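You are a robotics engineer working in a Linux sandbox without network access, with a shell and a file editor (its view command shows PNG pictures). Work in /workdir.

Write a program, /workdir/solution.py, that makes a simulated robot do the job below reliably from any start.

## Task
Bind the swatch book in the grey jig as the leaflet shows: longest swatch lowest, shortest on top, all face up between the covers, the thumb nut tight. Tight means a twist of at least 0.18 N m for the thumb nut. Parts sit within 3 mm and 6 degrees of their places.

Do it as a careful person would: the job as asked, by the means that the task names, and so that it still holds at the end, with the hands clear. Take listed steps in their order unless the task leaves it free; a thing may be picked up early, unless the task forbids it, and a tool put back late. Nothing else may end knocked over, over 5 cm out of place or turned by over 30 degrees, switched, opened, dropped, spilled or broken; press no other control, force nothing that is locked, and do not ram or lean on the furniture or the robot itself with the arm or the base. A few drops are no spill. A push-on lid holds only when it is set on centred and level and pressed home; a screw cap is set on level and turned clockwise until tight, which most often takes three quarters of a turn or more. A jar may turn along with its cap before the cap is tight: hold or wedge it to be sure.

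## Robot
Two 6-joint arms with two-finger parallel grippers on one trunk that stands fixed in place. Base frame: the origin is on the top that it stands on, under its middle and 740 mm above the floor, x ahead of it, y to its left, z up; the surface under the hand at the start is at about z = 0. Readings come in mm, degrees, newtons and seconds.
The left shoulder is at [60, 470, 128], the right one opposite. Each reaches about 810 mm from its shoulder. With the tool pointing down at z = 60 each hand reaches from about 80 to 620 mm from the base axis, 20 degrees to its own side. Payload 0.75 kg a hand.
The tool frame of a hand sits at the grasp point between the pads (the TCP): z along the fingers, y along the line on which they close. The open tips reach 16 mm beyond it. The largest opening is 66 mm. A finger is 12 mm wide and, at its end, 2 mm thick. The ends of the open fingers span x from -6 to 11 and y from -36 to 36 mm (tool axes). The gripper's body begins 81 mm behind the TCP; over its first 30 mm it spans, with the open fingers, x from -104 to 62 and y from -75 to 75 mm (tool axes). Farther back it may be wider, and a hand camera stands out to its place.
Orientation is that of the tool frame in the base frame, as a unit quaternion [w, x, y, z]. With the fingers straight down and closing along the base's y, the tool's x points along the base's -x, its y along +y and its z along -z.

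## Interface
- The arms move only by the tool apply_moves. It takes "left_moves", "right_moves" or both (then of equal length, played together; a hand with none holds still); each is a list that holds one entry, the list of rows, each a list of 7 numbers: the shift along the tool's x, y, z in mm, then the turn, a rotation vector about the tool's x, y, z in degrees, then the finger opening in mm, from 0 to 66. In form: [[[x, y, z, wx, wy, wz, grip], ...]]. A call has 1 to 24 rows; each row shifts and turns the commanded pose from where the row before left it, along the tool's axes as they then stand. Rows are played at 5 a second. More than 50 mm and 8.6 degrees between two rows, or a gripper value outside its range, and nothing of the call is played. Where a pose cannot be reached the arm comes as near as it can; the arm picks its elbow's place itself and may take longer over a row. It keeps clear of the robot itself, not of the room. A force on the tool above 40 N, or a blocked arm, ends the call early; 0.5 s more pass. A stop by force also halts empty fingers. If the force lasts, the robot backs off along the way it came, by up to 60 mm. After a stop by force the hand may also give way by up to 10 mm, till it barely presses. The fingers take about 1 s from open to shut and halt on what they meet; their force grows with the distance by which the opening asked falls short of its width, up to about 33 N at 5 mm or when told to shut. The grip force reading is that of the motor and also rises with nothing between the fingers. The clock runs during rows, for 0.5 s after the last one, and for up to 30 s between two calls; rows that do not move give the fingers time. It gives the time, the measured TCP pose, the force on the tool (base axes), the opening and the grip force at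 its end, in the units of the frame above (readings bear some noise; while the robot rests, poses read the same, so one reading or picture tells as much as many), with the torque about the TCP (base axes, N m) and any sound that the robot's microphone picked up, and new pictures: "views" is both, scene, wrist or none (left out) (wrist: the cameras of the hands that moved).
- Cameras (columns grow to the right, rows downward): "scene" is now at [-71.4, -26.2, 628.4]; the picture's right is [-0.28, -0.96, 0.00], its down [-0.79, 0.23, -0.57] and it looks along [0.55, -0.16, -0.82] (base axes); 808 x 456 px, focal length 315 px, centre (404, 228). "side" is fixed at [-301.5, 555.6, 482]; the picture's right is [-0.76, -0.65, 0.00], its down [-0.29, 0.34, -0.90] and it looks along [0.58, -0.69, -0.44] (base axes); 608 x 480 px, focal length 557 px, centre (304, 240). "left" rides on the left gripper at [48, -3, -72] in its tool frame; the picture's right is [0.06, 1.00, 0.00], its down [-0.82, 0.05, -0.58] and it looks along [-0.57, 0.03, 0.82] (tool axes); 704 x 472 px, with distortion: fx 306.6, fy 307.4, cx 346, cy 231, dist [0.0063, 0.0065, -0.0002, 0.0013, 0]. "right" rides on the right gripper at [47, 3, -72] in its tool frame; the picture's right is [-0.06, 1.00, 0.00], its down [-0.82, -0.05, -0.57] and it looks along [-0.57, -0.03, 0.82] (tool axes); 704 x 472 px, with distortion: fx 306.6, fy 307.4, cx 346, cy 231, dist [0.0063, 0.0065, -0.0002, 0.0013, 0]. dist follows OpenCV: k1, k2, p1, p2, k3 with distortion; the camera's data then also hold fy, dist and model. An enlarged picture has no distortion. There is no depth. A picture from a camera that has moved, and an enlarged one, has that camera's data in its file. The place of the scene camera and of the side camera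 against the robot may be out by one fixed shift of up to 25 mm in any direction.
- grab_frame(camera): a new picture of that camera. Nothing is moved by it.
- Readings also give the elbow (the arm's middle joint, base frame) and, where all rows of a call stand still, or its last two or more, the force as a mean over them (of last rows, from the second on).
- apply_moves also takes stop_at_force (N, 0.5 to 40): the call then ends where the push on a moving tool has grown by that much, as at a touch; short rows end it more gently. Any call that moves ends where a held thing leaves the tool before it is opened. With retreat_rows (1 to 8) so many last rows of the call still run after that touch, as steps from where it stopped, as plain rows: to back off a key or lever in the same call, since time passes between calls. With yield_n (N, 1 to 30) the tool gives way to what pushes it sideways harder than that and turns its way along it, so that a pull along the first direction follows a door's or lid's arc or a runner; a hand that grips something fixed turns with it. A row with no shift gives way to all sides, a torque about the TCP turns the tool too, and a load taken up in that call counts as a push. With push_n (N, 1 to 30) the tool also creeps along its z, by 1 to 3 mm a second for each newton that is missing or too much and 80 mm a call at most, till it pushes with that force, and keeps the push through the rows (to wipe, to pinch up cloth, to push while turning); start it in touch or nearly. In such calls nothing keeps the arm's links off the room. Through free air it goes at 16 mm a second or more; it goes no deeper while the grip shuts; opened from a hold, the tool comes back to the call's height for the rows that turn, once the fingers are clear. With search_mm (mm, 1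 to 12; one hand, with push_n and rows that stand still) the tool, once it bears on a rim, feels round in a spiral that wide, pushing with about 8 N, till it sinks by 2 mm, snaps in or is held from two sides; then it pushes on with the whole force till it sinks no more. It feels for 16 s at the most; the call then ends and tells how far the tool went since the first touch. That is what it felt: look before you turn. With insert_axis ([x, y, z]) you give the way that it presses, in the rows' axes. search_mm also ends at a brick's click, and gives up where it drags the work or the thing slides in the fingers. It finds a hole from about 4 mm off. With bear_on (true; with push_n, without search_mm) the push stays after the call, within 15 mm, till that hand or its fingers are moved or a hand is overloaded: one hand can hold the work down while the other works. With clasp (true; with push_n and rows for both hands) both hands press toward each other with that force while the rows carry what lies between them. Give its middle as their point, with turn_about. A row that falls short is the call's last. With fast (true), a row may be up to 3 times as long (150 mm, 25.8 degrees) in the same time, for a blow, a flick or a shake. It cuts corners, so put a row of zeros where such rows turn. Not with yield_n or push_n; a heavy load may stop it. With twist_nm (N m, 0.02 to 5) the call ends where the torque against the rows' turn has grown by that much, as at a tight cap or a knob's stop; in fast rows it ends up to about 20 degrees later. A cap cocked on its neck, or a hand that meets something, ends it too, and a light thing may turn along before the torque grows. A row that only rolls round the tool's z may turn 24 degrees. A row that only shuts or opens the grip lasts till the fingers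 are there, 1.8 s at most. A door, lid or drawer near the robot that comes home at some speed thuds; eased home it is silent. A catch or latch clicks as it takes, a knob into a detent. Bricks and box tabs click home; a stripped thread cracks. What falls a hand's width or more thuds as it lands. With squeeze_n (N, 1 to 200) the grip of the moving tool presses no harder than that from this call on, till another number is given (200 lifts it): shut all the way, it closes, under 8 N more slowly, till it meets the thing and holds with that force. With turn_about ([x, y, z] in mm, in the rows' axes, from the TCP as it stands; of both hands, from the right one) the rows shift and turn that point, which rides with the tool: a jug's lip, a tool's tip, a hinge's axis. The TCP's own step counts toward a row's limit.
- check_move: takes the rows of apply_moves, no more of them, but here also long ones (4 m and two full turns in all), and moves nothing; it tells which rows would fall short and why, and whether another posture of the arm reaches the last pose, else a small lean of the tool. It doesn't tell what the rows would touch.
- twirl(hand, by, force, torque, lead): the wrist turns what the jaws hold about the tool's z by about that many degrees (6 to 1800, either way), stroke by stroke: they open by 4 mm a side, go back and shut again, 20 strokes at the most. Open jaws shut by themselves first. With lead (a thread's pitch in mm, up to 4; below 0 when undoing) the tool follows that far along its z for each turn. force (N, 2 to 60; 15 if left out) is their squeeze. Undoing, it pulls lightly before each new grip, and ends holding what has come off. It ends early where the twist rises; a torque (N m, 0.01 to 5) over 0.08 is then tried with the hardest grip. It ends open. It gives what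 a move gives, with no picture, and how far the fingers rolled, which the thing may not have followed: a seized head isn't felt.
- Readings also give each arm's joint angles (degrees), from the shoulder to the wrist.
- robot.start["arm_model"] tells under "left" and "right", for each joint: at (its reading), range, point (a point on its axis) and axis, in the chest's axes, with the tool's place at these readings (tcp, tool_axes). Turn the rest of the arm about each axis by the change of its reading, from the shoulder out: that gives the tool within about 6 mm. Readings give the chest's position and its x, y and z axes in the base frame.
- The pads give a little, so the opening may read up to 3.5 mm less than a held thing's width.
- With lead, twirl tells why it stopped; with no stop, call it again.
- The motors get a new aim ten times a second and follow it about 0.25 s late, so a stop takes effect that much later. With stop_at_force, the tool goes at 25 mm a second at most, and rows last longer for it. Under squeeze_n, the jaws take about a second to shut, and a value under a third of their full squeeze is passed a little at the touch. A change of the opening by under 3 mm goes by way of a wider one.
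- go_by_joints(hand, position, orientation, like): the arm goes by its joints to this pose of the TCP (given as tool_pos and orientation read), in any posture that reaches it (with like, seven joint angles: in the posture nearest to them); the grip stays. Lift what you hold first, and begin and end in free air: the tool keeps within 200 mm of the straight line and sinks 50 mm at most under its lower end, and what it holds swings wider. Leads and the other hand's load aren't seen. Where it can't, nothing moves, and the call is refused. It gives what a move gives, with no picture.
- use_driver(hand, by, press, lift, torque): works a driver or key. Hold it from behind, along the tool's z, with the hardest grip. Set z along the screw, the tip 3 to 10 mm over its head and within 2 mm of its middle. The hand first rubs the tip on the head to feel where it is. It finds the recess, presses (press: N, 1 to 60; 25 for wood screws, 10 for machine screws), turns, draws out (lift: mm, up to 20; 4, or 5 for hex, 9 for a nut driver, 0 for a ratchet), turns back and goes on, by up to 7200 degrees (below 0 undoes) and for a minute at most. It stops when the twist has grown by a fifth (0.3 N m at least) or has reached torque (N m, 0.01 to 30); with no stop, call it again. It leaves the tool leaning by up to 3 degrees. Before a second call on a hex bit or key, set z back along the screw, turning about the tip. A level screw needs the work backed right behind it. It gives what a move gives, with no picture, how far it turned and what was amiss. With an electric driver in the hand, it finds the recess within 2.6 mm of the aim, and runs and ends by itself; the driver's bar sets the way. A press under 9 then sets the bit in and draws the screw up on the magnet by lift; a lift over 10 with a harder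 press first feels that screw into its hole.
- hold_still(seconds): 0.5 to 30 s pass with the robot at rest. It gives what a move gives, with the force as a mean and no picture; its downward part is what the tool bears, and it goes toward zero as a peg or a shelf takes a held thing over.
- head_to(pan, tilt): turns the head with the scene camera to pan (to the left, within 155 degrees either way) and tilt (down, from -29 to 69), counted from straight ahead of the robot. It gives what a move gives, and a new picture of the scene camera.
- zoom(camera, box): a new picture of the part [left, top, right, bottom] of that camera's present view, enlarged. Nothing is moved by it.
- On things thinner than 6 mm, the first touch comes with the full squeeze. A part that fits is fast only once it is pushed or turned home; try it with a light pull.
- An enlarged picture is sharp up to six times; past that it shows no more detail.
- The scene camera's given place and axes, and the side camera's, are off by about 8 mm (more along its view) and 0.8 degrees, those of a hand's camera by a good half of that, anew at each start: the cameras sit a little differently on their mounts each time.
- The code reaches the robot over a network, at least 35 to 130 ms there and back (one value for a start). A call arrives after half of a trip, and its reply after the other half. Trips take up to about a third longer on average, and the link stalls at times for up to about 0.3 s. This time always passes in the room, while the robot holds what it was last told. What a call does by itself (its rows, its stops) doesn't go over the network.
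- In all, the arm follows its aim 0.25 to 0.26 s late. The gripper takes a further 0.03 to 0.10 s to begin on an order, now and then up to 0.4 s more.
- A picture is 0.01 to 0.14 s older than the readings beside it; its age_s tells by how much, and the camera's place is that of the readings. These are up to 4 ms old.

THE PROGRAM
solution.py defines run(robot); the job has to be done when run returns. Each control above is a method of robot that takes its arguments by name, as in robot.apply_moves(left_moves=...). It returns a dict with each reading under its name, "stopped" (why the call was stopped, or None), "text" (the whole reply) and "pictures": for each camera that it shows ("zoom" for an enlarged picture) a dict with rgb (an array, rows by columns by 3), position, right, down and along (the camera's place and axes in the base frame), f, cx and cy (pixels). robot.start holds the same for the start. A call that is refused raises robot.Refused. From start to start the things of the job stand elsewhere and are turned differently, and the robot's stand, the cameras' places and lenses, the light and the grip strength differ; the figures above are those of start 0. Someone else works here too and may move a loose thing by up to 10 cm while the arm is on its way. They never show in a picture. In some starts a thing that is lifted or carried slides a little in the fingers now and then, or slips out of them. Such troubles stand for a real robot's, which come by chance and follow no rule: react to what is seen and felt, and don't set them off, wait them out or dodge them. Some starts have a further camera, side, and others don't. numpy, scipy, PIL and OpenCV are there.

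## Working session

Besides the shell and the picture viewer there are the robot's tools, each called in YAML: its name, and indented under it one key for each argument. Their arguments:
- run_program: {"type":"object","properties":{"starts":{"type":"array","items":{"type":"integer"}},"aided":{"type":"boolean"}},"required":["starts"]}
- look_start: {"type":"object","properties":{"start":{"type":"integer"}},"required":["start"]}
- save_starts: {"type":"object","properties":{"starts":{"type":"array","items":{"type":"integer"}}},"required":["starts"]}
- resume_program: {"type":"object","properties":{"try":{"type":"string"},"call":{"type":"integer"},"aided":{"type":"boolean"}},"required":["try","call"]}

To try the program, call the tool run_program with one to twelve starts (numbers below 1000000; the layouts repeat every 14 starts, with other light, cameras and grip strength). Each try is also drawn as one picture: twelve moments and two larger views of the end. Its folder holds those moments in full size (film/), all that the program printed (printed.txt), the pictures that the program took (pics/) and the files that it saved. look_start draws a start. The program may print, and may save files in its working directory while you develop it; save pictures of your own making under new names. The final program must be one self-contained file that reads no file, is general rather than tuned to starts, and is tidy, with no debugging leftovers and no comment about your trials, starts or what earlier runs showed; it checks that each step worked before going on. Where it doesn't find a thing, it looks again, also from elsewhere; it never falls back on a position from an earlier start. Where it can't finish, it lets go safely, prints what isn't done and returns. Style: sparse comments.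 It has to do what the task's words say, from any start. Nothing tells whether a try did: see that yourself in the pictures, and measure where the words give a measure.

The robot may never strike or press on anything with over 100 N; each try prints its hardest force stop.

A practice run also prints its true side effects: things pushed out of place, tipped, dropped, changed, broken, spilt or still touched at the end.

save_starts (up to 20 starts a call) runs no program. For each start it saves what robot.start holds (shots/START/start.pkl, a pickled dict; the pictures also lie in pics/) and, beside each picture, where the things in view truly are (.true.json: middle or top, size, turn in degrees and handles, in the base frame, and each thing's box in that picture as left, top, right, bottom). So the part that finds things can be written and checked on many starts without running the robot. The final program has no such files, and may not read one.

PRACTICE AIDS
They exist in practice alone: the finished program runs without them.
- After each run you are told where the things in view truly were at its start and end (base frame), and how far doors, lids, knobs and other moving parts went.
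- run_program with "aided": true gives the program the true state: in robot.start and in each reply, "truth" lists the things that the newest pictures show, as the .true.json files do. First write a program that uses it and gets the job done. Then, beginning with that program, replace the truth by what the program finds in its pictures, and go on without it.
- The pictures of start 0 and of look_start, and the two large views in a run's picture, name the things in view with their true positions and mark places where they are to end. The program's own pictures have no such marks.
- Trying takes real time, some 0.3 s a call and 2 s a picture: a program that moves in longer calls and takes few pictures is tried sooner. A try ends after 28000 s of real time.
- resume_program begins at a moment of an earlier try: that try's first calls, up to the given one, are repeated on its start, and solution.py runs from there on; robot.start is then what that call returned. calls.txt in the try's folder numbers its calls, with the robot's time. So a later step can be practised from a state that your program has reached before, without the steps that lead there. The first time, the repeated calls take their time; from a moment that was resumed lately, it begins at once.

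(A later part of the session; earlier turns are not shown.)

run_program:
  starts: [2,3,4,5,6,7,8,9,10,11,12,13]
  aided: true

```text
start 2: the program ran to its end; ended at 1016 s after 777 calls; force stops 0; side effects: swatch green is still touched; picture: runs/029_start2/film.png
truly, at the start (base frame, mm): back cover middle [488.0, 282.0, 38.0], turned 1.0 degrees; grey swatch middle [227.0, -164.0, 18.0], turned -78.0 degrees; blue swatch middle [277.0, 330.0, 18.0], turned -110.0 degrees; green swatch middle [224.0, 169.0, 18.0], turned -110.0 degrees; yellow swatch middle [279.0, -327.0, 18.0], turned -78.0 degrees; orange swatch middle [323.0, 404.0, 18.0], turned -110.0 degrees; pink swatch middle [240.0, -75.0, 18.0], turned -78.0 degrees; purple swatch middle [280.0, -240.0, 18.0], turned -78.0 degrees; white swatch middle [282.0, 238.0, 18.0], turned -110.0 degrees; front cover middle [428.0, -61.0, 19.0], turned -171.0 degrees; thumb nut middle [426.0, -209.0, 8.0], turned -13.0 degrees; card rest middle [262.0, 291.0, 8.0], turned -110.0 degrees; card rest middle [454.0, 269.0, 8.0], turned -1.0 degrees; card rest middle [428.0, -61.0, 8.0], turned -171.0 degrees; card rest middle [236.0, -206.0, 8.0], turned -78.0 degrees; leaflet middle [620.0, 162.0, 133.0], turned -91.0 degrees
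truly, at the end (base frame, mm): back cover middle [297.0, 51.0, 47.0], turned -90.0 degrees; grey swatch middle [302.0, 51.0, 27.0], turned -90.0 degrees; blue swatch middle [309.0, 51.0, 31.0], turned -90.0 degrees; green swatch middle [262.0, 50.0, 90.0], turned -90.0 degrees; yellow swatch middle [279.0, -327.0, 18.0], turned -78.0 degrees; orange swatch middle [323.0, 404.0, 18.0], turned -110.0 degrees; pink swatch middle [240.0, -75.0, 18.0], turned -78.0 degrees; purple swatch middle [280.0, -240.0, 18.0], turned -78.0 degrees; white swatch middle [282.0, 238.0, 18.0], turned -110.0 degrees; front cover middle [428.0, -61.0, 19.0], turned -171.0 degrees; thumb nut middle [426.0, -209.0, 8.0], turned -13.0 degrees; card rest middle [428.0, -61.0, 8.0], turned -171.0 degrees; card rest middle [262.0, 291.0, 8.0], turned -110.0 degrees; card rest middle [236.0, -206.0, 8.0], turned -78.0 degrees; card rest middle [453.0, 269.0, 8.0], turned -1.0 degrees; leaflet middle [639.0, 161.0, 133.0], turned -95.0 degrees
Trying again: the 164 mm swatch does not go in
Trying again: the 164 mm swatch does not go in
Trying again: the 164 mm swatch does not go in
Trying again: the 164 mm swatch does not go in
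Trying again: the 164 mm swatch does not go in
Trying again: the left hand cannot reach there
Trying again: the 152 mm swatch does not go in
^^^^^^^^^^^^^^^^^^^^^^^^^^
  File "solution.py", line 1294, in print
    if PRINTS[0] == 7: raise RuntimeError('too many')
                       ^^^^^^^^^^^^^^^^^^^^^^^^^^^^^^
RuntimeError: too many

start 3: the program ran to its end; ended at 681 s after 513 calls; force stops 0; side effects: none; picture: runs/029_start3/film.png
truly, at the start (base frame, mm): back cover middle [453.0, 165.0, 43.0], turned 0.0 degrees; grey swatch middle [289.0, -230.0, 18.0], turned -96.0 degrees; blue swatch middle [255.0, 295.0, 18.0], turned -75.0 degrees; green swatch middle [305.0, 132.0, 18.0], turned -75.0 degrees; yellow swatch middle [288.0, -401.0, 18.0], turned -96.0 degrees; orange swatch middle [251.0, 382.0, 18.0], turned -75.0 degrees; pink swatch middle [328.0, -149.0, 18.0], turned -96.0 degrees; purple swatch middle [316.0, -318.0, 18.0], turned -96.0 degrees; white swatch middle [312.0, 222.0, 18.0], turned -75.0 degrees; front cover middle [444.0, -172.0, 19.0], turned -163.0 degrees; thumb nut middle [484.0, -252.0, 8.0], turned 87.0 degrees; card rest middle [285.0, -272.0, 8.0], turned -96.0 degrees; card rest middle [453.0, 165.0, 8.0], turned 0.0 degrees; card rest middle [444.0, -172.0, 8.0], turned -163.0 degrees; card rest middle [266.0, 254.0, 8.0], turned -75.0 degrees; leaflet middle [629.0, 49.0, 133.0], turned -84.0 degrees
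truly, at the end (base frame, mm): back cover middle [299.0, 0.0, 47.0], turned -90.0 degrees; grey swatch middle [303.0, 0.0, 27.0], turned -90.0 degrees; blue swatch middle [310.0, 0.0, 31.0], turned -90.0 degrees; green swatch middle [315.0, 0.0, 35.0], turned -90.0 degrees; yellow swatch middle [322.0, 0.0, 39.0], turned -90.0 degrees; orange swatch middle [328.0, 1.0, 43.0], turned -91.0 degrees; pink swatch middle [333.0, 1.0, 48.0], turned -91.0 degrees; purple swatch middle [340.0, 1.0, 52.0], turned -91.0 degrees; white swatch middle [345.0, 1.0, 56.0], turned -91.0 degrees; front cover middle [353.0, 0.0, 60.0], turned -91.0 degrees; thumb nut middle [364.0, -8.0, 75.0], turned 125.0 degrees; card rest middle [443.0, -173.0, 8.0], turned -163.0 degrees; card rest middle [453.0, 165.0, 8.0], turned 0.0 degrees; leaflet middle [629.0, 49.0, 133.0], turned -84.0 degrees; card rest middle [266.0, 254.0, 8.0], turned -75.0 degrees; card rest middle [285.0, -272.0, 8.0], turned -96.0 degrees
Trying again: the thumb nut is not where it was
Trying again: the right hand cannot reach there
Trying again: the right hand cannot reach there
Trying again: the right hand cannot reach there
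Trying again: the right hand cannot reach there
Trying again: the right hand cannot reach there
Trying again: the right hand cannot reach there
^^^^^^^^^^^^^^^^^^^^^^^^^^
  File "solution.py", line 1294, in print
    if PRINTS[0] == 7: raise RuntimeError('too many')
                       ^^^^^^^^^^^^^^^^^^^^^^^^^^^^^^
RuntimeError: too many

start 4: the program ran to its end; ended at 965 s after 724 calls; force stops 0; side effects: none; picture: runs/029_start4/film.png
truly, at the start (base frame, mm): back cover middle [409.0, 121.0, 43.0], turned 4.0 degrees; grey swatch middle [244.0, -279.0, 18.0], turned -93.0 degrees; blue swatch middle [206.0, 235.0, 18.0], turned -67.0 degrees; green swatch middle [276.0, 80.0, 18.0], turned -67.0 degrees; yellow swatch middle [255.0, -450.0, 18.0], turned -93.0 degrees; orange swatch middle [190.0, 320.0, 18.0], turned -67.0 degrees; pink swatch middle [278.0, -195.0, 18.0], turned -93.0 degrees; purple swatch middle [276.0, -365.0, 18.0], turned -93.0 degrees; white swatch middle [271.0, 170.0, 18.0], turned -67.0 degrees; front cover middle [453.0, -240.0, 19.0], turned -170.0 degrees; thumb nut middle [468.0, -334.0, 8.0], turned -98.0 degrees; card rest middle [409.0, 121.0, 8.0], turned 4.0 degrees; card rest middle [242.0, -321.0, 8.0], turned -93.0 degrees; card rest middle [222.0, 196.0, 8.0], turned -67.0 degrees; card rest middle [453.0, -240.0, 8.0], turned -170.0 degrees; leaflet middle [640.0, 11.0, 133.0], turned -89.0 degrees
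truly, at the end (base frame, mm): back cover middle [299.0, -49.0, 47.0], turned -90.0 degrees; grey swatch middle [304.0, -49.0, 27.0], turned -90.0 degrees; blue swatch middle [310.0, -49.0, 31.0], turned -90.0 degrees; green swatch middle [316.0, -49.0, 35.0], turned -90.0 degrees; yellow swatch middle [322.0, -49.0, 39.0], turned -90.0 degrees; orange swatch middle [327.0, -50.0, 43.0], turned -89.0 degrees; pink swatch middle [334.0, -50.0, 48.0], turned -89.0 degrees; purple swatch middle [340.0, -50.0, 52.0], turned -90.0 degrees; white swatch middle [346.0, -50.0, 56.0], turned -89.0 degrees; front cover middle [352.0, -50.0, 60.0], turned -89.0 degrees; thumb nut middle [392.0, -50.0, 73.0], turned -100.0 degrees; card rest middle [409.0, 121.0, 8.0], turned 4.0 degrees; card rest middle [453.0, -240.0, 8.0], turned -170.0 degrees; leaflet middle [640.0, 11.0, 133.0], turned -89.0 degrees; rolled sock middle [322.0, 485.0, 22.0], turned -23.0 degrees; rolled sock middle [250.0, 485.0, 22.0], turned -90.0 degrees
Trying again: the 164 mm swatch does not go in
Trying again: the thumb nut is not where it was
Trying again: the right hand cannot reach there
Trying again: the right hand cannot reach there
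Trying again: the right hand cannot reach there
Trying again: the right hand cannot reach there
Trying again: the right hand cannot reach there
^^^^^^^^^^^^^^^^^^^^^^^^^^
  File "solution.py", line 1294, in print
    if PRINTS[0] == 7: raise RuntimeError('too many')
                       ^^^^^^^^^^^^^^^^^^^^^^^^^^^^^^
RuntimeError: too many

start 5: the program ran to its end; ended at 1055 s after 790 calls; force stops 0; side effects: none; picture: runs/029_start5/film.png
truly, at the start (base frame, mm): back cover middle [450.0, 98.0, 43.0], turned 3.0 degrees; grey swatch middle [231.0, -291.0, 18.0], turned -81.0 degrees; blue swatch middle [283.0, 261.0, 18.0], turned -102.0 degrees; green swatch middle [254.0, 93.0, 18.0], turned -102.0 degrees; yellow swatch middle [276.0, -456.0, 18.0], turned -81.0 degrees; orange swatch middle [317.0, 340.0, 18.0], turned -102.0 degrees; pink swatch middle [247.0, -203.0, 18.0], turned -81.0 degrees; purple swatch middle [280.0, -369.0, 18.0], turned -81.0 degrees; white swatch middle [301.0, 170.0, 18.0], turned -102.0 degrees; front cover middle [433.0, -193.0, 19.0], turned 144.0 degrees; thumb nut middle [424.0, -359.0, 8.0], turned -99.0 degrees; card rest middle [450.0, 98.0, 8.0], turned 3.0 degrees; card rest middle [274.0, 219.0, 8.0], turned -102.0 degrees; card rest middle [433.0, -193.0, 8.0], turned 144.0 degrees; card rest middle [238.0, -333.0, 8.0], turned -81.0 degrees; leaflet middle [609.0, -66.0, 133.0], turned -89.0 degrees
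truly, at the end (base frame, mm): back cover middle [298.0, -50.0, 47.0], turned -89.0 degrees; grey swatch middle [303.0, -50.0, 27.0], turned -90.0 degrees; blue swatch middle [309.0, -50.0, 31.0], turned -90.0 degrees; green swatch middle [315.0, -50.0, 35.0], turned -90.0 degrees; yellow swatch middle [320.0, -50.0, 40.0], turned -90.0 degrees; orange swatch middle [326.0, -51.0, 44.0], turned -89.0 degrees; pink swatch middle [333.0, -51.0, 48.0], turned -89.0 degrees; purple swatch middle [338.0, -51.0, 52.0], turned -89.0 degrees; white swatch middle [345.0, -50.0, 56.0], turned -89.0 degrees; front cover middle [352.0, -50.0, 61.0], turned -89.0 degrees; thumb nut middle [375.0, -49.0, 71.0], turned -49.0 degrees; card rest middle [238.0, -333.0, 8.0], turned -81.0 degrees; card rest middle [274.0, 219.0, 8.0], turned -102.0 degrees; rolled sock middle [322.0, 485.0, 22.0], turned -23.0 degrees; rolled sock middle [250.0, 485.0, 22.0], turned -90.0 degrees; rolled sock middle [394.0, 485.0, 22.0], turned 44.0 degrees
The swatch book is bound.

start 6: the program ran to its end; ended at 1705 s after 1315 calls; force stops 0; side effects: none; picture: runs/029_start6/film.png
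truly, at the start (base frame, mm): back cover middle [384.0, 255.0, 43.0], turned -3.0 degrees; grey swatch middle [241.0, -181.0, 18.0], turned -70.0 degrees; blue swatch middle [253.0, 342.0, 18.0], turned -90.0 degrees; green swatch middle [258.0, 172.0, 18.0], turned -90.0 degrees; yellow swatch middle [317.0, -334.0, 18.0], turned -70.0 degrees; orange swatch middle [271.0, 427.0, 18.0], turned -90.0 degrees; pink swatch middle [239.0, -91.0, 18.0], turned -70.0 degrees; purple swatch middle [304.0, -248.0, 18.0], turned -70.0 degrees; white swatch middle [288.0, 257.0, 18.0], turned -90.0 degrees; front cover middle [461.0, -59.0, 19.0], turned -172.0 degrees; thumb nut middle [467.0, -248.0, 8.0], turned -80.0 degrees; card rest middle [461.0, -59.0, 8.0], turned -172.0 degrees; card rest middle [384.0, 255.0, 8.0], turned -3.0 degrees; card rest middle [253.0, 299.0, 8.0], turned -90.0 degrees; card rest middle [255.0, -220.0, 8.0], turned -70.0 degrees; leaflet middle [636.0, 107.0, 133.0], turned -96.0 degrees
truly, at the end (base frame, mm): back cover middle [299.0, 50.0, 47.0], turned -91.0 degrees; grey swatch middle [303.0, 50.0, 27.0], turned -90.0 degrees; blue swatch middle [309.0, 50.0, 31.0], turned -91.0 degrees; green swatch middle [315.0, 50.0, 35.0], turned -90.0 degrees; yellow swatch middle [321.0, 51.0, 40.0], turned -91.0 degrees; orange swatch middle [327.0, 50.0, 44.0], turned -90.0 degrees; pink swatch middle [333.0, 50.0, 48.0], turned -91.0 degrees; purple swatch middle [339.0, 50.0, 52.0], turned -91.0 degrees; white swatch middle [345.0, 50.0, 56.0], turned -91.0 degrees; front cover middle [352.0, 50.0, 61.0], turned -91.0 degrees; thumb nut middle [376.0, 50.0, 71.0], turned 75.0 degrees; card rest middle [252.0, 299.0, 8.0], turned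 -90.0 degrees; card rest middle [384.0, 256.0, 8.0], turned -3.0 degrees; card rest middle [255.0, -220.0, 8.0], turned -70.0 degrees; rolled sock middle [250.0, 585.0, 22.0], turned -90.0 degrees; rolled sock middle [322.0, 585.0, 22.0], turned -23.0 degrees
Trying again: the back cover is not where it was
Trying again: the 152 mm swatch does not go in
Trying again: the 128 mm swatch does not go in
Trying again: the 92 mm swatch does not go in
Trying again: the front cover does not go in
The swatch book is bound.

start 7: the program ran to its end; ended at 997 s after 691 calls; force stops 0; side effects: none; picture: runs/029_start7/film.png
truly, at the start (base frame, mm): back cover middle [357.0, 229.0, 43.0], turned -2.0 degrees; grey swatch middle [244.0, -258.0, 18.0], turned -87.0 degrees; blue swatch middle [211.0, 238.0, 18.0], turned -87.0 degrees; green swatch middle [227.0, 68.0, 18.0], turned -87.0 degrees; yellow swatch middle [272.0, -426.0, 18.0], turned -87.0 degrees; orange swatch middle [224.0, 324.0, 18.0], turned -87.0 degrees; pink swatch middle [268.0, -171.0, 18.0], turned -87.0 degrees; purple swatch middle [284.0, -340.0, 18.0], turned -87.0 degrees; white swatch middle [252.0, 155.0, 18.0], turned -87.0 degrees; front cover middle [397.0, -188.0, 19.0], turned 168.0 degrees; thumb nut middle [392.0, -350.0, 8.0], turned -85.0 degrees; card rest middle [397.0, -188.0, 8.0], turned 168.0 degrees; card rest middle [246.0, -300.0, 8.0], turned -87.0 degrees; leaflet middle [567.0, 27.0, 133.0], turned -95.0 degrees; card rest middle [357.0, 229.0, 8.0], turned -2.0 degrees; card rest middle [213.0, 195.0, 8.0], turned -87.0 degrees
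truly, at the end (base frame, mm): back cover middle [249.0, -50.0, 47.0], turned -90.0 degrees; grey swatch middle [253.0, -50.0, 27.0], turned -90.0 degrees; blue swatch middle [260.0, -50.0, 31.0], turned -90.0 degrees; green swatch middle [265.0, -49.0, 35.0], turned -90.0 degrees; yellow swatch middle [271.0, -49.0, 40.0], turned -90.0 degrees; orange swatch middle [278.0, -50.0, 44.0], turned -90.0 degrees; pink swatch middle [284.0, -50.0, 48.0], turned -90.0 degrees; purple swatch middle [289.0, -50.0, 52.0], turned -90.0 degrees; white swatch middle [295.0, -50.0, 56.0], turned -89.0 degrees; front cover middle [303.0, -49.0, 61.0], turned -91.0 degrees; thumb nut middle [326.0, -50.0, 71.0], turned -63.0 degrees; card rest middle [246.0, -300.0, 8.0], turned -87.0 degrees; card rest middle [357.0, 229.0, 8.0], turned -2.0 degrees; rolled sock middle [272.0, 485.0, 22.0], turned -23.0 degrees; rolled sock middle [344.0, 485.0, 22.0], turned 44.0 degrees; card rest middle [213.0, 196.0, 8.0], turned -87.0 degrees
The swatch book is bound.

start 8: the program ran to its end; ended at 684 s after 515 calls; force stops 0; side effects: swatch blue is still touched; picture: runs/029_start8/film.png
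truly, at the start (base frame, mm): back cover middle [425.0, 150.0, 43.0], turned 11.0 degrees; grey swatch middle [271.0, -327.0, 18.0], turned -83.0 degrees; blue swatch middle [269.0, 221.0, 18.0], turned -97.0 degrees; green swatch middle [255.0, 51.0, 18.0], turned -97.0 degrees; yellow swatch middle [309.0, -494.0, 18.0], turned -83.0 degrees; orange swatch middle [297.0, 303.0, 18.0], turned -97.0 degrees; pink swatch middle [291.0, -239.0, 18.0], turned -83.0 degrees; purple swatch middle [317.0, -407.0, 18.0], turned -83.0 degrees; white swatch middle [295.0, 132.0, 18.0], turned -97.0 degrees; front cover middle [429.0, -233.0, 19.0], turned -175.0 degrees; thumb nut middle [421.0, -360.0, 8.0], turned 74.0 degrees; card rest middle [425.0, 150.0, 8.0], turned 11.0 degrees; card rest middle [264.0, 178.0, 8.0], turned -97.0 degrees; card rest middle [276.0, -369.0, 8.0], turned -83.0 degrees; card rest middle [429.0, -233.0, 8.0], turned -175.0 degrees; leaflet middle [620.0, -132.0, 133.0], turned -94.0 degrees
truly, at the end (base frame, mm): back cover middle [298.0, -103.0, 47.0], turned -89.0 degrees; grey swatch middle [95.0, 56.0, 2.0], turned -167.0 degrees; blue swatch middle [263.0, -98.0, 90.0], turned -90.0 degrees; green swatch middle [255.0, 51.0, 18.0], turned -97.0 degrees; yellow swatch middle [309.0, -494.0, 18.0], turned -83.0 degrees; orange swatch middle [297.0, 303.0, 18.0], turned -97.0 degrees; pink swatch middle [291.0, -239.0, 18.0], turned -83.0 degrees; purple swatch middle [317.0, -407.0, 18.0], turned -83.0 degrees; white swatch middle [295.0, 132.0, 18.0], turned -97.0 degrees; front cover middle [429.0, -233.0, 19.0], turned -175.0 degrees; thumb nut middle [421.0, -360.0, 8.0], turned 74.0 degrees; card rest middle [429.0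, -233.0, 8.0], turned -175.0 degrees; rolled sock middle [322.0, 435.0, 22.0], turned -23.0 degrees; rolled sock middle [250.0, 435.0, 22.0], turned -90.0 degrees; rolled sock middle [394.0, 435.0, 22.0], turned 44.0 degrees; card rest middle [276.0, -369.0, 8.0], turned -83.0 degrees
Trying again: the back cover is not where it was
Trying again: the 176 mm swatch does not go in
Trying again: the 176 mm swatch is not where it was
Trying again: the 176 mm swatch is not where it was
Trying again: the 176 mm swatch does not go in
Trying again: the 176 mm swatch is not where it was
Trying again: the 176 mm swatch does not go in
^^^^^^^^^^^^^^^^^^^^^^^^^^
  File "solution.py", line 1294, in print
    if PRINTS[0] == 7: raise RuntimeError('too many')
                       ^^^^^^^^^^^^^^^^^^^^^^^^^^^^^^
RuntimeError: too many

start 9: the program ran to its end; ended at 966 s after 707 calls; force stops 0; side effects: none; picture: runs/029_start9/film.png
truly, at the start (base frame, mm): back cover middle [466.0, 265.0, 43.0], turned 3.0 degrees; grey swatch middle [228.0, -143.0, 18.0], turned -109.0 degrees; blue swatch middle [320.0, 344.0, 18.0], turned -91.0 degrees; green swatch middle [323.0, 174.0, 18.0], turned -91.0 degrees; yellow swatch middle [189.0, -310.0, 18.0], turned -109.0 degrees; orange swatch middle [339.0, 429.0, 18.0], turned -91.0 degrees; pink swatch middle [284.0, -73.0, 18.0], turned -109.0 degrees; purple swatch middle [234.0, -235.0, 18.0], turned -109.0 degrees; white swatch middle [355.0, 259.0, 18.0], turned -91.0 degrees; front cover middle [450.0, -6.0, 19.0], turned -168.0 degrees; thumb nut middle [497.0, -225.0, 8.0], turned -66.0 degrees; card rest middle [319.0, 302.0, 8.0], turned -91.0 degrees; card rest middle [466.0, 265.0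, 8.0], turned 3.0 degrees; card rest middle [450.0, -6.0, 8.0], turned -168.0 degrees; card rest middle [214.0, -183.0, 8.0], turned -109.0 degrees; leaflet middle [654.0, 35.0, 133.0], turned -93.0 degrees
truly, at the end (base frame, mm): back cover middle [299.0, 50.0, 47.0], turned -90.0 degrees; grey swatch middle [303.0, 50.0, 27.0], turned -90.0 degrees; blue swatch middle [309.0, 50.0, 31.0], turned -90.0 degrees; green swatch middle [315.0, 48.0, 35.0], turned -88.0 degrees; yellow swatch middle [321.0, 51.0, 39.0], turned -90.0 degrees; orange swatch middle [327.0, 50.0, 43.0], turned -90.0 degrees; pink swatch middle [334.0, 50.0, 48.0], turned -90.0 degrees; purple swatch middle [340.0, 50.0, 52.0], turned -90.0 degrees; white swatch middle [346.0, 50.0, 56.0], turned -90.0 degrees; front cover middle [353.0, 50.0, 60.0], turned -89.0 degrees; thumb nut middle [387.0, 34.0, 75.0], turned 49.0 degrees; card rest middle [319.0, 302.0, 8.0], turned -91.0 degrees; card rest middle [465.0, 265.0, 8.0], turned 3.0 degrees; card rest middle [214.0, -183.0, 8.0], turned -109.0 degrees; rolled sock middle [394.0, 585.0, 22.0], turned 44.0 degrees; rolled sock middle [322.0, 585.0, 22.0], turned -23.0 degrees
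Trying again: the fingers missed the front cover
Trying again: the thumb nut is not where it was
Trying again: the thumb nut is not in the jig
Trying again: the thumb nut is not where it was
Trying again: the thumb nut is not where it was
Trying again: the thumb nut is not where it was
Trying again: the thumb nut is out of reach
^^^^^^^^^^^^^^^^^^^^^^^^^^
  File "solution.py", line 1294, in print
    if PRINTS[0] == 7: raise RuntimeError('too many')
                       ^^^^^^^^^^^^^^^^^^^^^^^^^^^^^^
RuntimeError: too many

start 10: the program ran to its end; ended at 829 s after 639 calls; force stops 0; side effects: swatch grey is still touched; picture: runs/029_start10/film.png
truly, at the start (base frame, mm): back cover middle [458.0, 149.0, 43.0], turned 2.0 degrees; grey swatch middle [254.0, -276.0, 18.0], turned -78.0 degrees; blue swatch middle [209.0, 259.0, 18.0], turned -72.0 degrees; green swatch middle [268.0, 99.0, 18.0], turned -72.0 degrees; yellow swatch middle [306.0, -439.0, 18.0], turned -78.0 degrees; orange swatch middle [199.0, 345.0, 18.0], turned -72.0 degrees; pink swatch middle [266.0, -187.0, 18.0], turned -78.0 degrees; purple swatch middle [306.0, -352.0, 18.0], turned -78.0 degrees; white swatch middle [270.0, 189.0, 18.0], turned -72.0 degrees; front cover middle [488.0, -241.0, 19.0], turned -162.0 degrees; thumb nut middle [432.0, -360.0, 8.0], turned -32.0 degrees; card rest middle [263.0, -318.0, 8.0], turned -78.0 degrees; card rest middle [488.0, -241.0, 8.0], turned -162.0 degrees; card rest middle [458.0, 149.0, 8.0], turned 2.0 degrees; leaflet middle [632.0, 58.0, 133.0], turned -98.0 degrees; card rest middle [222.0, 218.0, 8.0], turned -72.0 degrees
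truly, at the end (base frame, mm): back cover middle [299.0, -51.0, 47.0], turned -90.0 degrees; grey swatch middle [256.0, -53.0, 89.0], turned -90.0 degrees; blue swatch middle [209.0, 259.0, 18.0], turned -72.0 degrees; green swatch middle [268.0, 99.0, 18.0], turned -72.0 degrees; yellow swatch middle [306.0, -439.0, 18.0], turned -78.0 degrees; orange swatch middle [199.0, 345.0, 18.0], turned -72.0 degrees; pink swatch middle [266.0, -187.0, 18.0], turned -78.0 degrees; purple swatch middle [306.0, -352.0, 18.0], turned -78.0 degrees; white swatch middle [270.0, 189.0, 18.0], turned -72.0 degrees; front cover middle [488.0, -241.0, 19.0], turned -162.0 degrees; thumb nut middle [432.0, -360.0, 8.0], turned -32.0 degrees; card rest middle [458.0, 149.0, 8.0], turned 2.0 degrees; card rest middle [263.0, -318.0, 8.0], turned -78.0 degrees; card rest middle [488.0, -241.0, 8.0], turned -162.0 degrees; rolled sock middle [322.0, 485.0, 22.0], turned -23.0 degrees; card rest middle [222.0, 218.0, 8.0], turned -72.0 degrees
Trying again: the left hand met something: stopped in row 6 (left hand): the held thing left the tool; the commanded pose is now the measured one
Trying again: the 176 mm swatch does not go in
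Trying again: the 176 mm swatch does not go in
Trying again: the 176 mm swatch does not go in
Trying again: the 176 mm swatch does not go in
Trying again: the 176 mm swatch does not go in
Trying again: the 176 mm swatch does not go in
^^^^^^^^^^^^^^^^^^^^^^^^^^
  File "solution.py", line 1294, in print
    if PRINTS[0] == 7: raise RuntimeError('too many')
                       ^^^^^^^^^^^^^^^^^^^^^^^^^^^^^^
RuntimeError: too many

start 11: the program ran to its end; ended at 697 s after 504 calls; force stops 0; side effects: none; picture: runs/029_start11/film.png
truly, at the start (base frame, mm): back cover middle [398.0, 329.0, 43.0], turned 9.0 degrees; grey swatch middle [202.0, -171.0, 18.0], turned -111.0 degrees; blue swatch middle [234.0, 317.0, 18.0], turned -101.0 degrees; green swatch middle [206.0, 149.0, 18.0], turned -101.0 degrees; yellow swatch middle [158.0, -336.0, 18.0], turned -111.0 degrees; orange swatch middle [268.0, 396.0, 18.0], turned -101.0 degrees; pink swatch middle [260.0, -102.0, 18.0], turned -111.0 degrees; purple swatch middle [205.0, -263.0, 18.0], turned -111.0 degrees; white swatch middle [253.0, 226.0, 18.0], turned -101.0 degrees; front cover middle [401.0, -138.0, 19.0], turned -177.0 degrees; thumb nut middle [473.0, -154.0, 8.0], turned 167.0 degrees; card rest middle [401.0, -138.0, 8.0], turned -177.0 degrees; card rest middle [226.0, 275.0, 8.0], turned -101.0 degrees; card rest middle [186.0, -211.0, 8.0], turned -111.0 degrees; card rest middle [398.0, 329.0, 8.0], turned 9.0 degrees; leaflet middle [641.0, 63.0, 133.0], turned -91.0 degrees
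truly, at the end (base frame, mm): back cover middle [298.0, 51.0, 47.0], turned -91.0 degrees; grey swatch middle [302.0, 54.0, 27.0], turned -93.0 degrees; blue swatch middle [308.0, 53.0, 31.0], turned -92.0 degrees; green swatch middle [315.0, 49.0, 36.0], turned -89.0 degrees; yellow swatch middle [158.0, -336.0, 18.0], turned -111.0 degrees; orange swatch middle [327.0, 48.0, 40.0], turned -89.0 degrees; pink swatch middle [260.0, -102.0, 18.0], turned -111.0 degrees; purple swatch middle [205.0, -263.0, 18.0], turned -111.0 degrees; white swatch middle [253.0, 226.0, 18.0], turned -101.0 degrees; front cover middle [401.0, -138.0, 19.0], turned -177.0 degrees; thumb nut middle [473.0, -154.0, 8.0], turned 167.0 degrees; card rest middle [226.0, 275.0, 8.0], turned -101.0 degrees; card rest middle [398.0, 329.0, 8.0], turned 9.0 degrees; rolled sock middle [250.0, 585.0, 22.0], turned -90.0 degrees; rolled sock middle [322.0, 585.0, 22.0], turned -23.0 degrees; rolled sock middle [394.0, 585.0, 22.0], turned 44.0 degrees
Trying again: the back cover is not where it was
Trying again: the 176 mm swatch does not go in
Trying again: the fingers missed the 140 mm swatch
Trying again: the fingers missed the 140 mm swatch
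Trying again: the fingers missed the 140 mm swatch
Trying again: the fingers missed the 140 mm swatch
Trying again: the 128 mm swatch is not where it was
^^^^^^^^^^^^^^^^^^^^^^^^^^
  File "solution.py", line 1294, in print
    if PRINTS[0] == 7: raise RuntimeError('too many')
                       ^^^^^^^^^^^^^^^^^^^^^^^^^^^^^^
RuntimeError: too many

start 12: the program ran to its end; ended at 802 s after 572 calls; force stops 0; side effects: swatch grey is still touched; picture: runs/029_start12/film.png
truly, at the start (base frame, mm): back cover middle [451.0, 117.0, 43.0], turned 18.0 degrees; grey swatch middle [237.0, -342.0, 18.0], turned -74.0 degrees; blue swatch middle [268.0, 192.0, 18.0], turned -90.0 degrees; green swatch middle [275.0, 22.0, 18.0], turned -90.0 degrees; yellow swatch middle [302.0, -500.0, 18.0], turned -74.0 degrees; orange swatch middle [286.0, 277.0, 18.0], turned -90.0 degrees; pink swatch middle [242.0, -252.0, 18.0], turned -74.0 degrees; purple swatch middle [296.0, -413.0, 18.0], turned -74.0 degrees; white swatch middle [304.0, 107.0, 18.0], turned -90.0 degrees; front cover middle [441.0, -192.0, 19.0], turned -173.0 degrees; thumb nut middle [410.0, -373.0, 8.0], turned -21.0 degrees; card rest middle [268.0, 149.0, 8.0], turned -90.0 degrees; card rest middle [451.0, 117.0, 8.0], turned 18.0 degrees; card rest middle [249.0, -382.0, 8.0], turned -74.0 degrees; card rest middle [441.0, -192.0, 8.0], turned -173.0 degrees; leaflet middle [641.0, -163.0, 133.0], turned -91.0 degrees
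truly, at the end (base frame, mm): back cover middle [299.0, -101.0, 47.0], turned -90.0 degrees; grey swatch middle [256.0, -100.0, 89.0], turned -90.0 degrees; blue swatch middle [268.0, 192.0, 18.0], turned -90.0 degrees; green swatch middle [275.0, 22.0, 18.0], turned -90.0 degrees; yellow swatch middle [302.0, -500.0, 18.0], turned -74.0 degrees; orange swatch middle [286.0, 277.0, 18.0], turned -90.0 degrees; pink swatch middle [242.0, -252.0, 18.0], turned -74.0 degrees; purple swatch middle [296.0, -413.0, 18.0], turned -74.0 degrees; white swatch middle [304.0, 107.0, 18.0], turned -90.0 degrees; front cover middle [441.0, -192.0, 19.0], turned -173.0 degrees; thumb nut middle [410.0, -373.0, 8.0], turned -21.0 degrees; card rest middle [441.0, -192.0, 8.0], turned -173.0 degrees; rolled sock middle [322.0, 435.0, 22.0], turned -23.0 degrees; rolled sock middle [250.0, 435.0, 22.0], turned -90.0 degrees; card rest middle [268.0, 149.0, 8.0], turned -90.0 degrees; rolled sock middle [394.0, 435.0, 22.0], turned 44.0 degrees
Trying again: the back cover does not go in
Trying again: the 176 mm swatch does not go in
Trying again: the 176 mm swatch does not go in
Trying again: the 176 mm swatch does not go in
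Trying again: the 176 mm swatch is not where it was
Trying again: this is not the 176 mm swatch
Trying again: the 176 mm swatch does not go in
^^^^^^^^^^^^^^^^^^^^^^^^^^
  File "solution.py", line 1294, in print
    if PRINTS[0] == 7: raise RuntimeError('too many')
                       ^^^^^^^^^^^^^^^^^^^^^^^^^^^^^^
RuntimeError: too many

start 13: the program ran to its end; ended at 1145 s after 789 calls; force stops 0; side effects: none; picture: runs/029_start13/film.png
truly, at the start (base frame, mm): back cover middle [444.0, 224.0, 43.0], turned 2.0 degrees; grey swatch middle [225.0, -279.0, 18.0], turned -88.0 degrees; blue swatch middle [263.0, 232.0, 18.0], turned -75.0 degrees; green swatch middle [312.0, 69.0, 18.0], turned -75.0 degrees; yellow swatch middle [250.0, -448.0, 18.0], turned -88.0 degrees; orange swatch middle [258.0, 319.0, 18.0], turned -75.0 degrees; pink swatch middle [251.0, -193.0, 18.0], turned -88.0 degrees; purple swatch middle [264.0, -363.0, 18.0], turned -88.0 degrees; white swatch middle [319.0, 159.0, 18.0], turned -75.0 degrees; front cover middle [409.0, -232.0, 19.0], turned 149.0 degrees; thumb nut middle [376.0, -346.0, 8.0], turned -60.0 degrees; card rest middle [274.0, 191.0, 8.0], turned -75.0 degrees; card rest middle [444.0, 224.0, 8.0], turned 2.0 degrees; card rest middle [409.0, -232.0, 8.0], turned 149.0 degrees; card rest middle [226.0, -322.0, 8.0], turned -88.0 degrees; leaflet middle [617.0, -152.0, 133.0], turned -96.0 degrees
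truly, at the end (base frame, mm): back cover middle [299.0, -50.0, 47.0], turned -90.0 degrees; grey swatch middle [303.0, -50.0, 27.0], turned -90.0 degrees; blue swatch middle [309.0, -50.0, 31.0], turned -90.0 degrees; green swatch middle [315.0, -50.0, 35.0], turned -90.0 degrees; yellow swatch middle [321.0, -51.0, 40.0], turned -89.0 degrees; orange swatch middle [327.0, -50.0, 44.0], turned -89.0 degrees; pink swatch middle [333.0, -50.0, 48.0], turned -89.0 degrees; purple swatch middle [339.0, -50.0, 52.0], turned -89.0 degrees; white swatch middle [345.0, -50.0, 56.0], turned -89.0 degrees; front cover middle [352.0, -50.0, 61.0], turned -89.0 degrees; thumb nut middle [376.0, -50.0, 71.0], turned -86.0 degrees; card rest middle [226.0, -322.0, 8.0], turned -88.0 degrees; rolled sock middle [322.0, 485.0, 22.0], turned -23.0 degrees; card rest middle [408.0, -233.0, 8.0], turned 149.0 degrees; rolled sock middle [250.0, 485.0, 22.0], turned -90.0 degrees; card rest middle [274.0, 191.0, 8.0], turned -75.0 degrees
Trying again: the 176 mm swatch does not go in
The swatch book is bound.
```

```bash
cd /workdir; ls; ls dev dev/src; wc -l dev/src/*; ls runs | tail -20
```

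```text
dev
pics
runs
shots
solution.py
start0
dev:
S.py
ba0.py
base0.py
build.py
dbg.py
e1.py
e10.py
e11.py
e12.py
e2.py
e3.py
e4.py
e5.py
e6.py
e7.py
e8.py
e9.py
ed.py
fing.py
h.py
kin0.py
mk.py
mont.py
src
src_028
t1.py
t10.py
t11.py
t12.py
t13.py
t14.py
t15.py
t16.py
t17.py
t18.py
t19.py
t2.py
t20.py
t21.py
t22.py
t23.py
t24.py
t25.py
t3.py
t4.py
t5.py
t6.py
t7.py
t8.py
t9.py
v.py
vis0.py
z.py

dev/src:
a_geom.py
b_vision.py
c_things.py
d_arm.py
e_survey.py
f_hand.py
g_job.py
   76 dev/src/a_geom.py
  196 dev/src/b_vision.py
  133 dev/src/c_things.py
  200 dev/src/d_arm.py
  113 dev/src/e_survey.py
  126 dev/src/f_hand.py
  439 dev/src/g_job.py
 1283 total
028_start1
028_start10
028_start2
028_start7
028_start9
029_start10
029_start11
029_start12
029_start13
029_start2
029_start3
029_start4
029_start5
029_start6
029_start7
029_start8
029_start9
jigfits.pkl
jigs.pkl
jigviews.pkl
```

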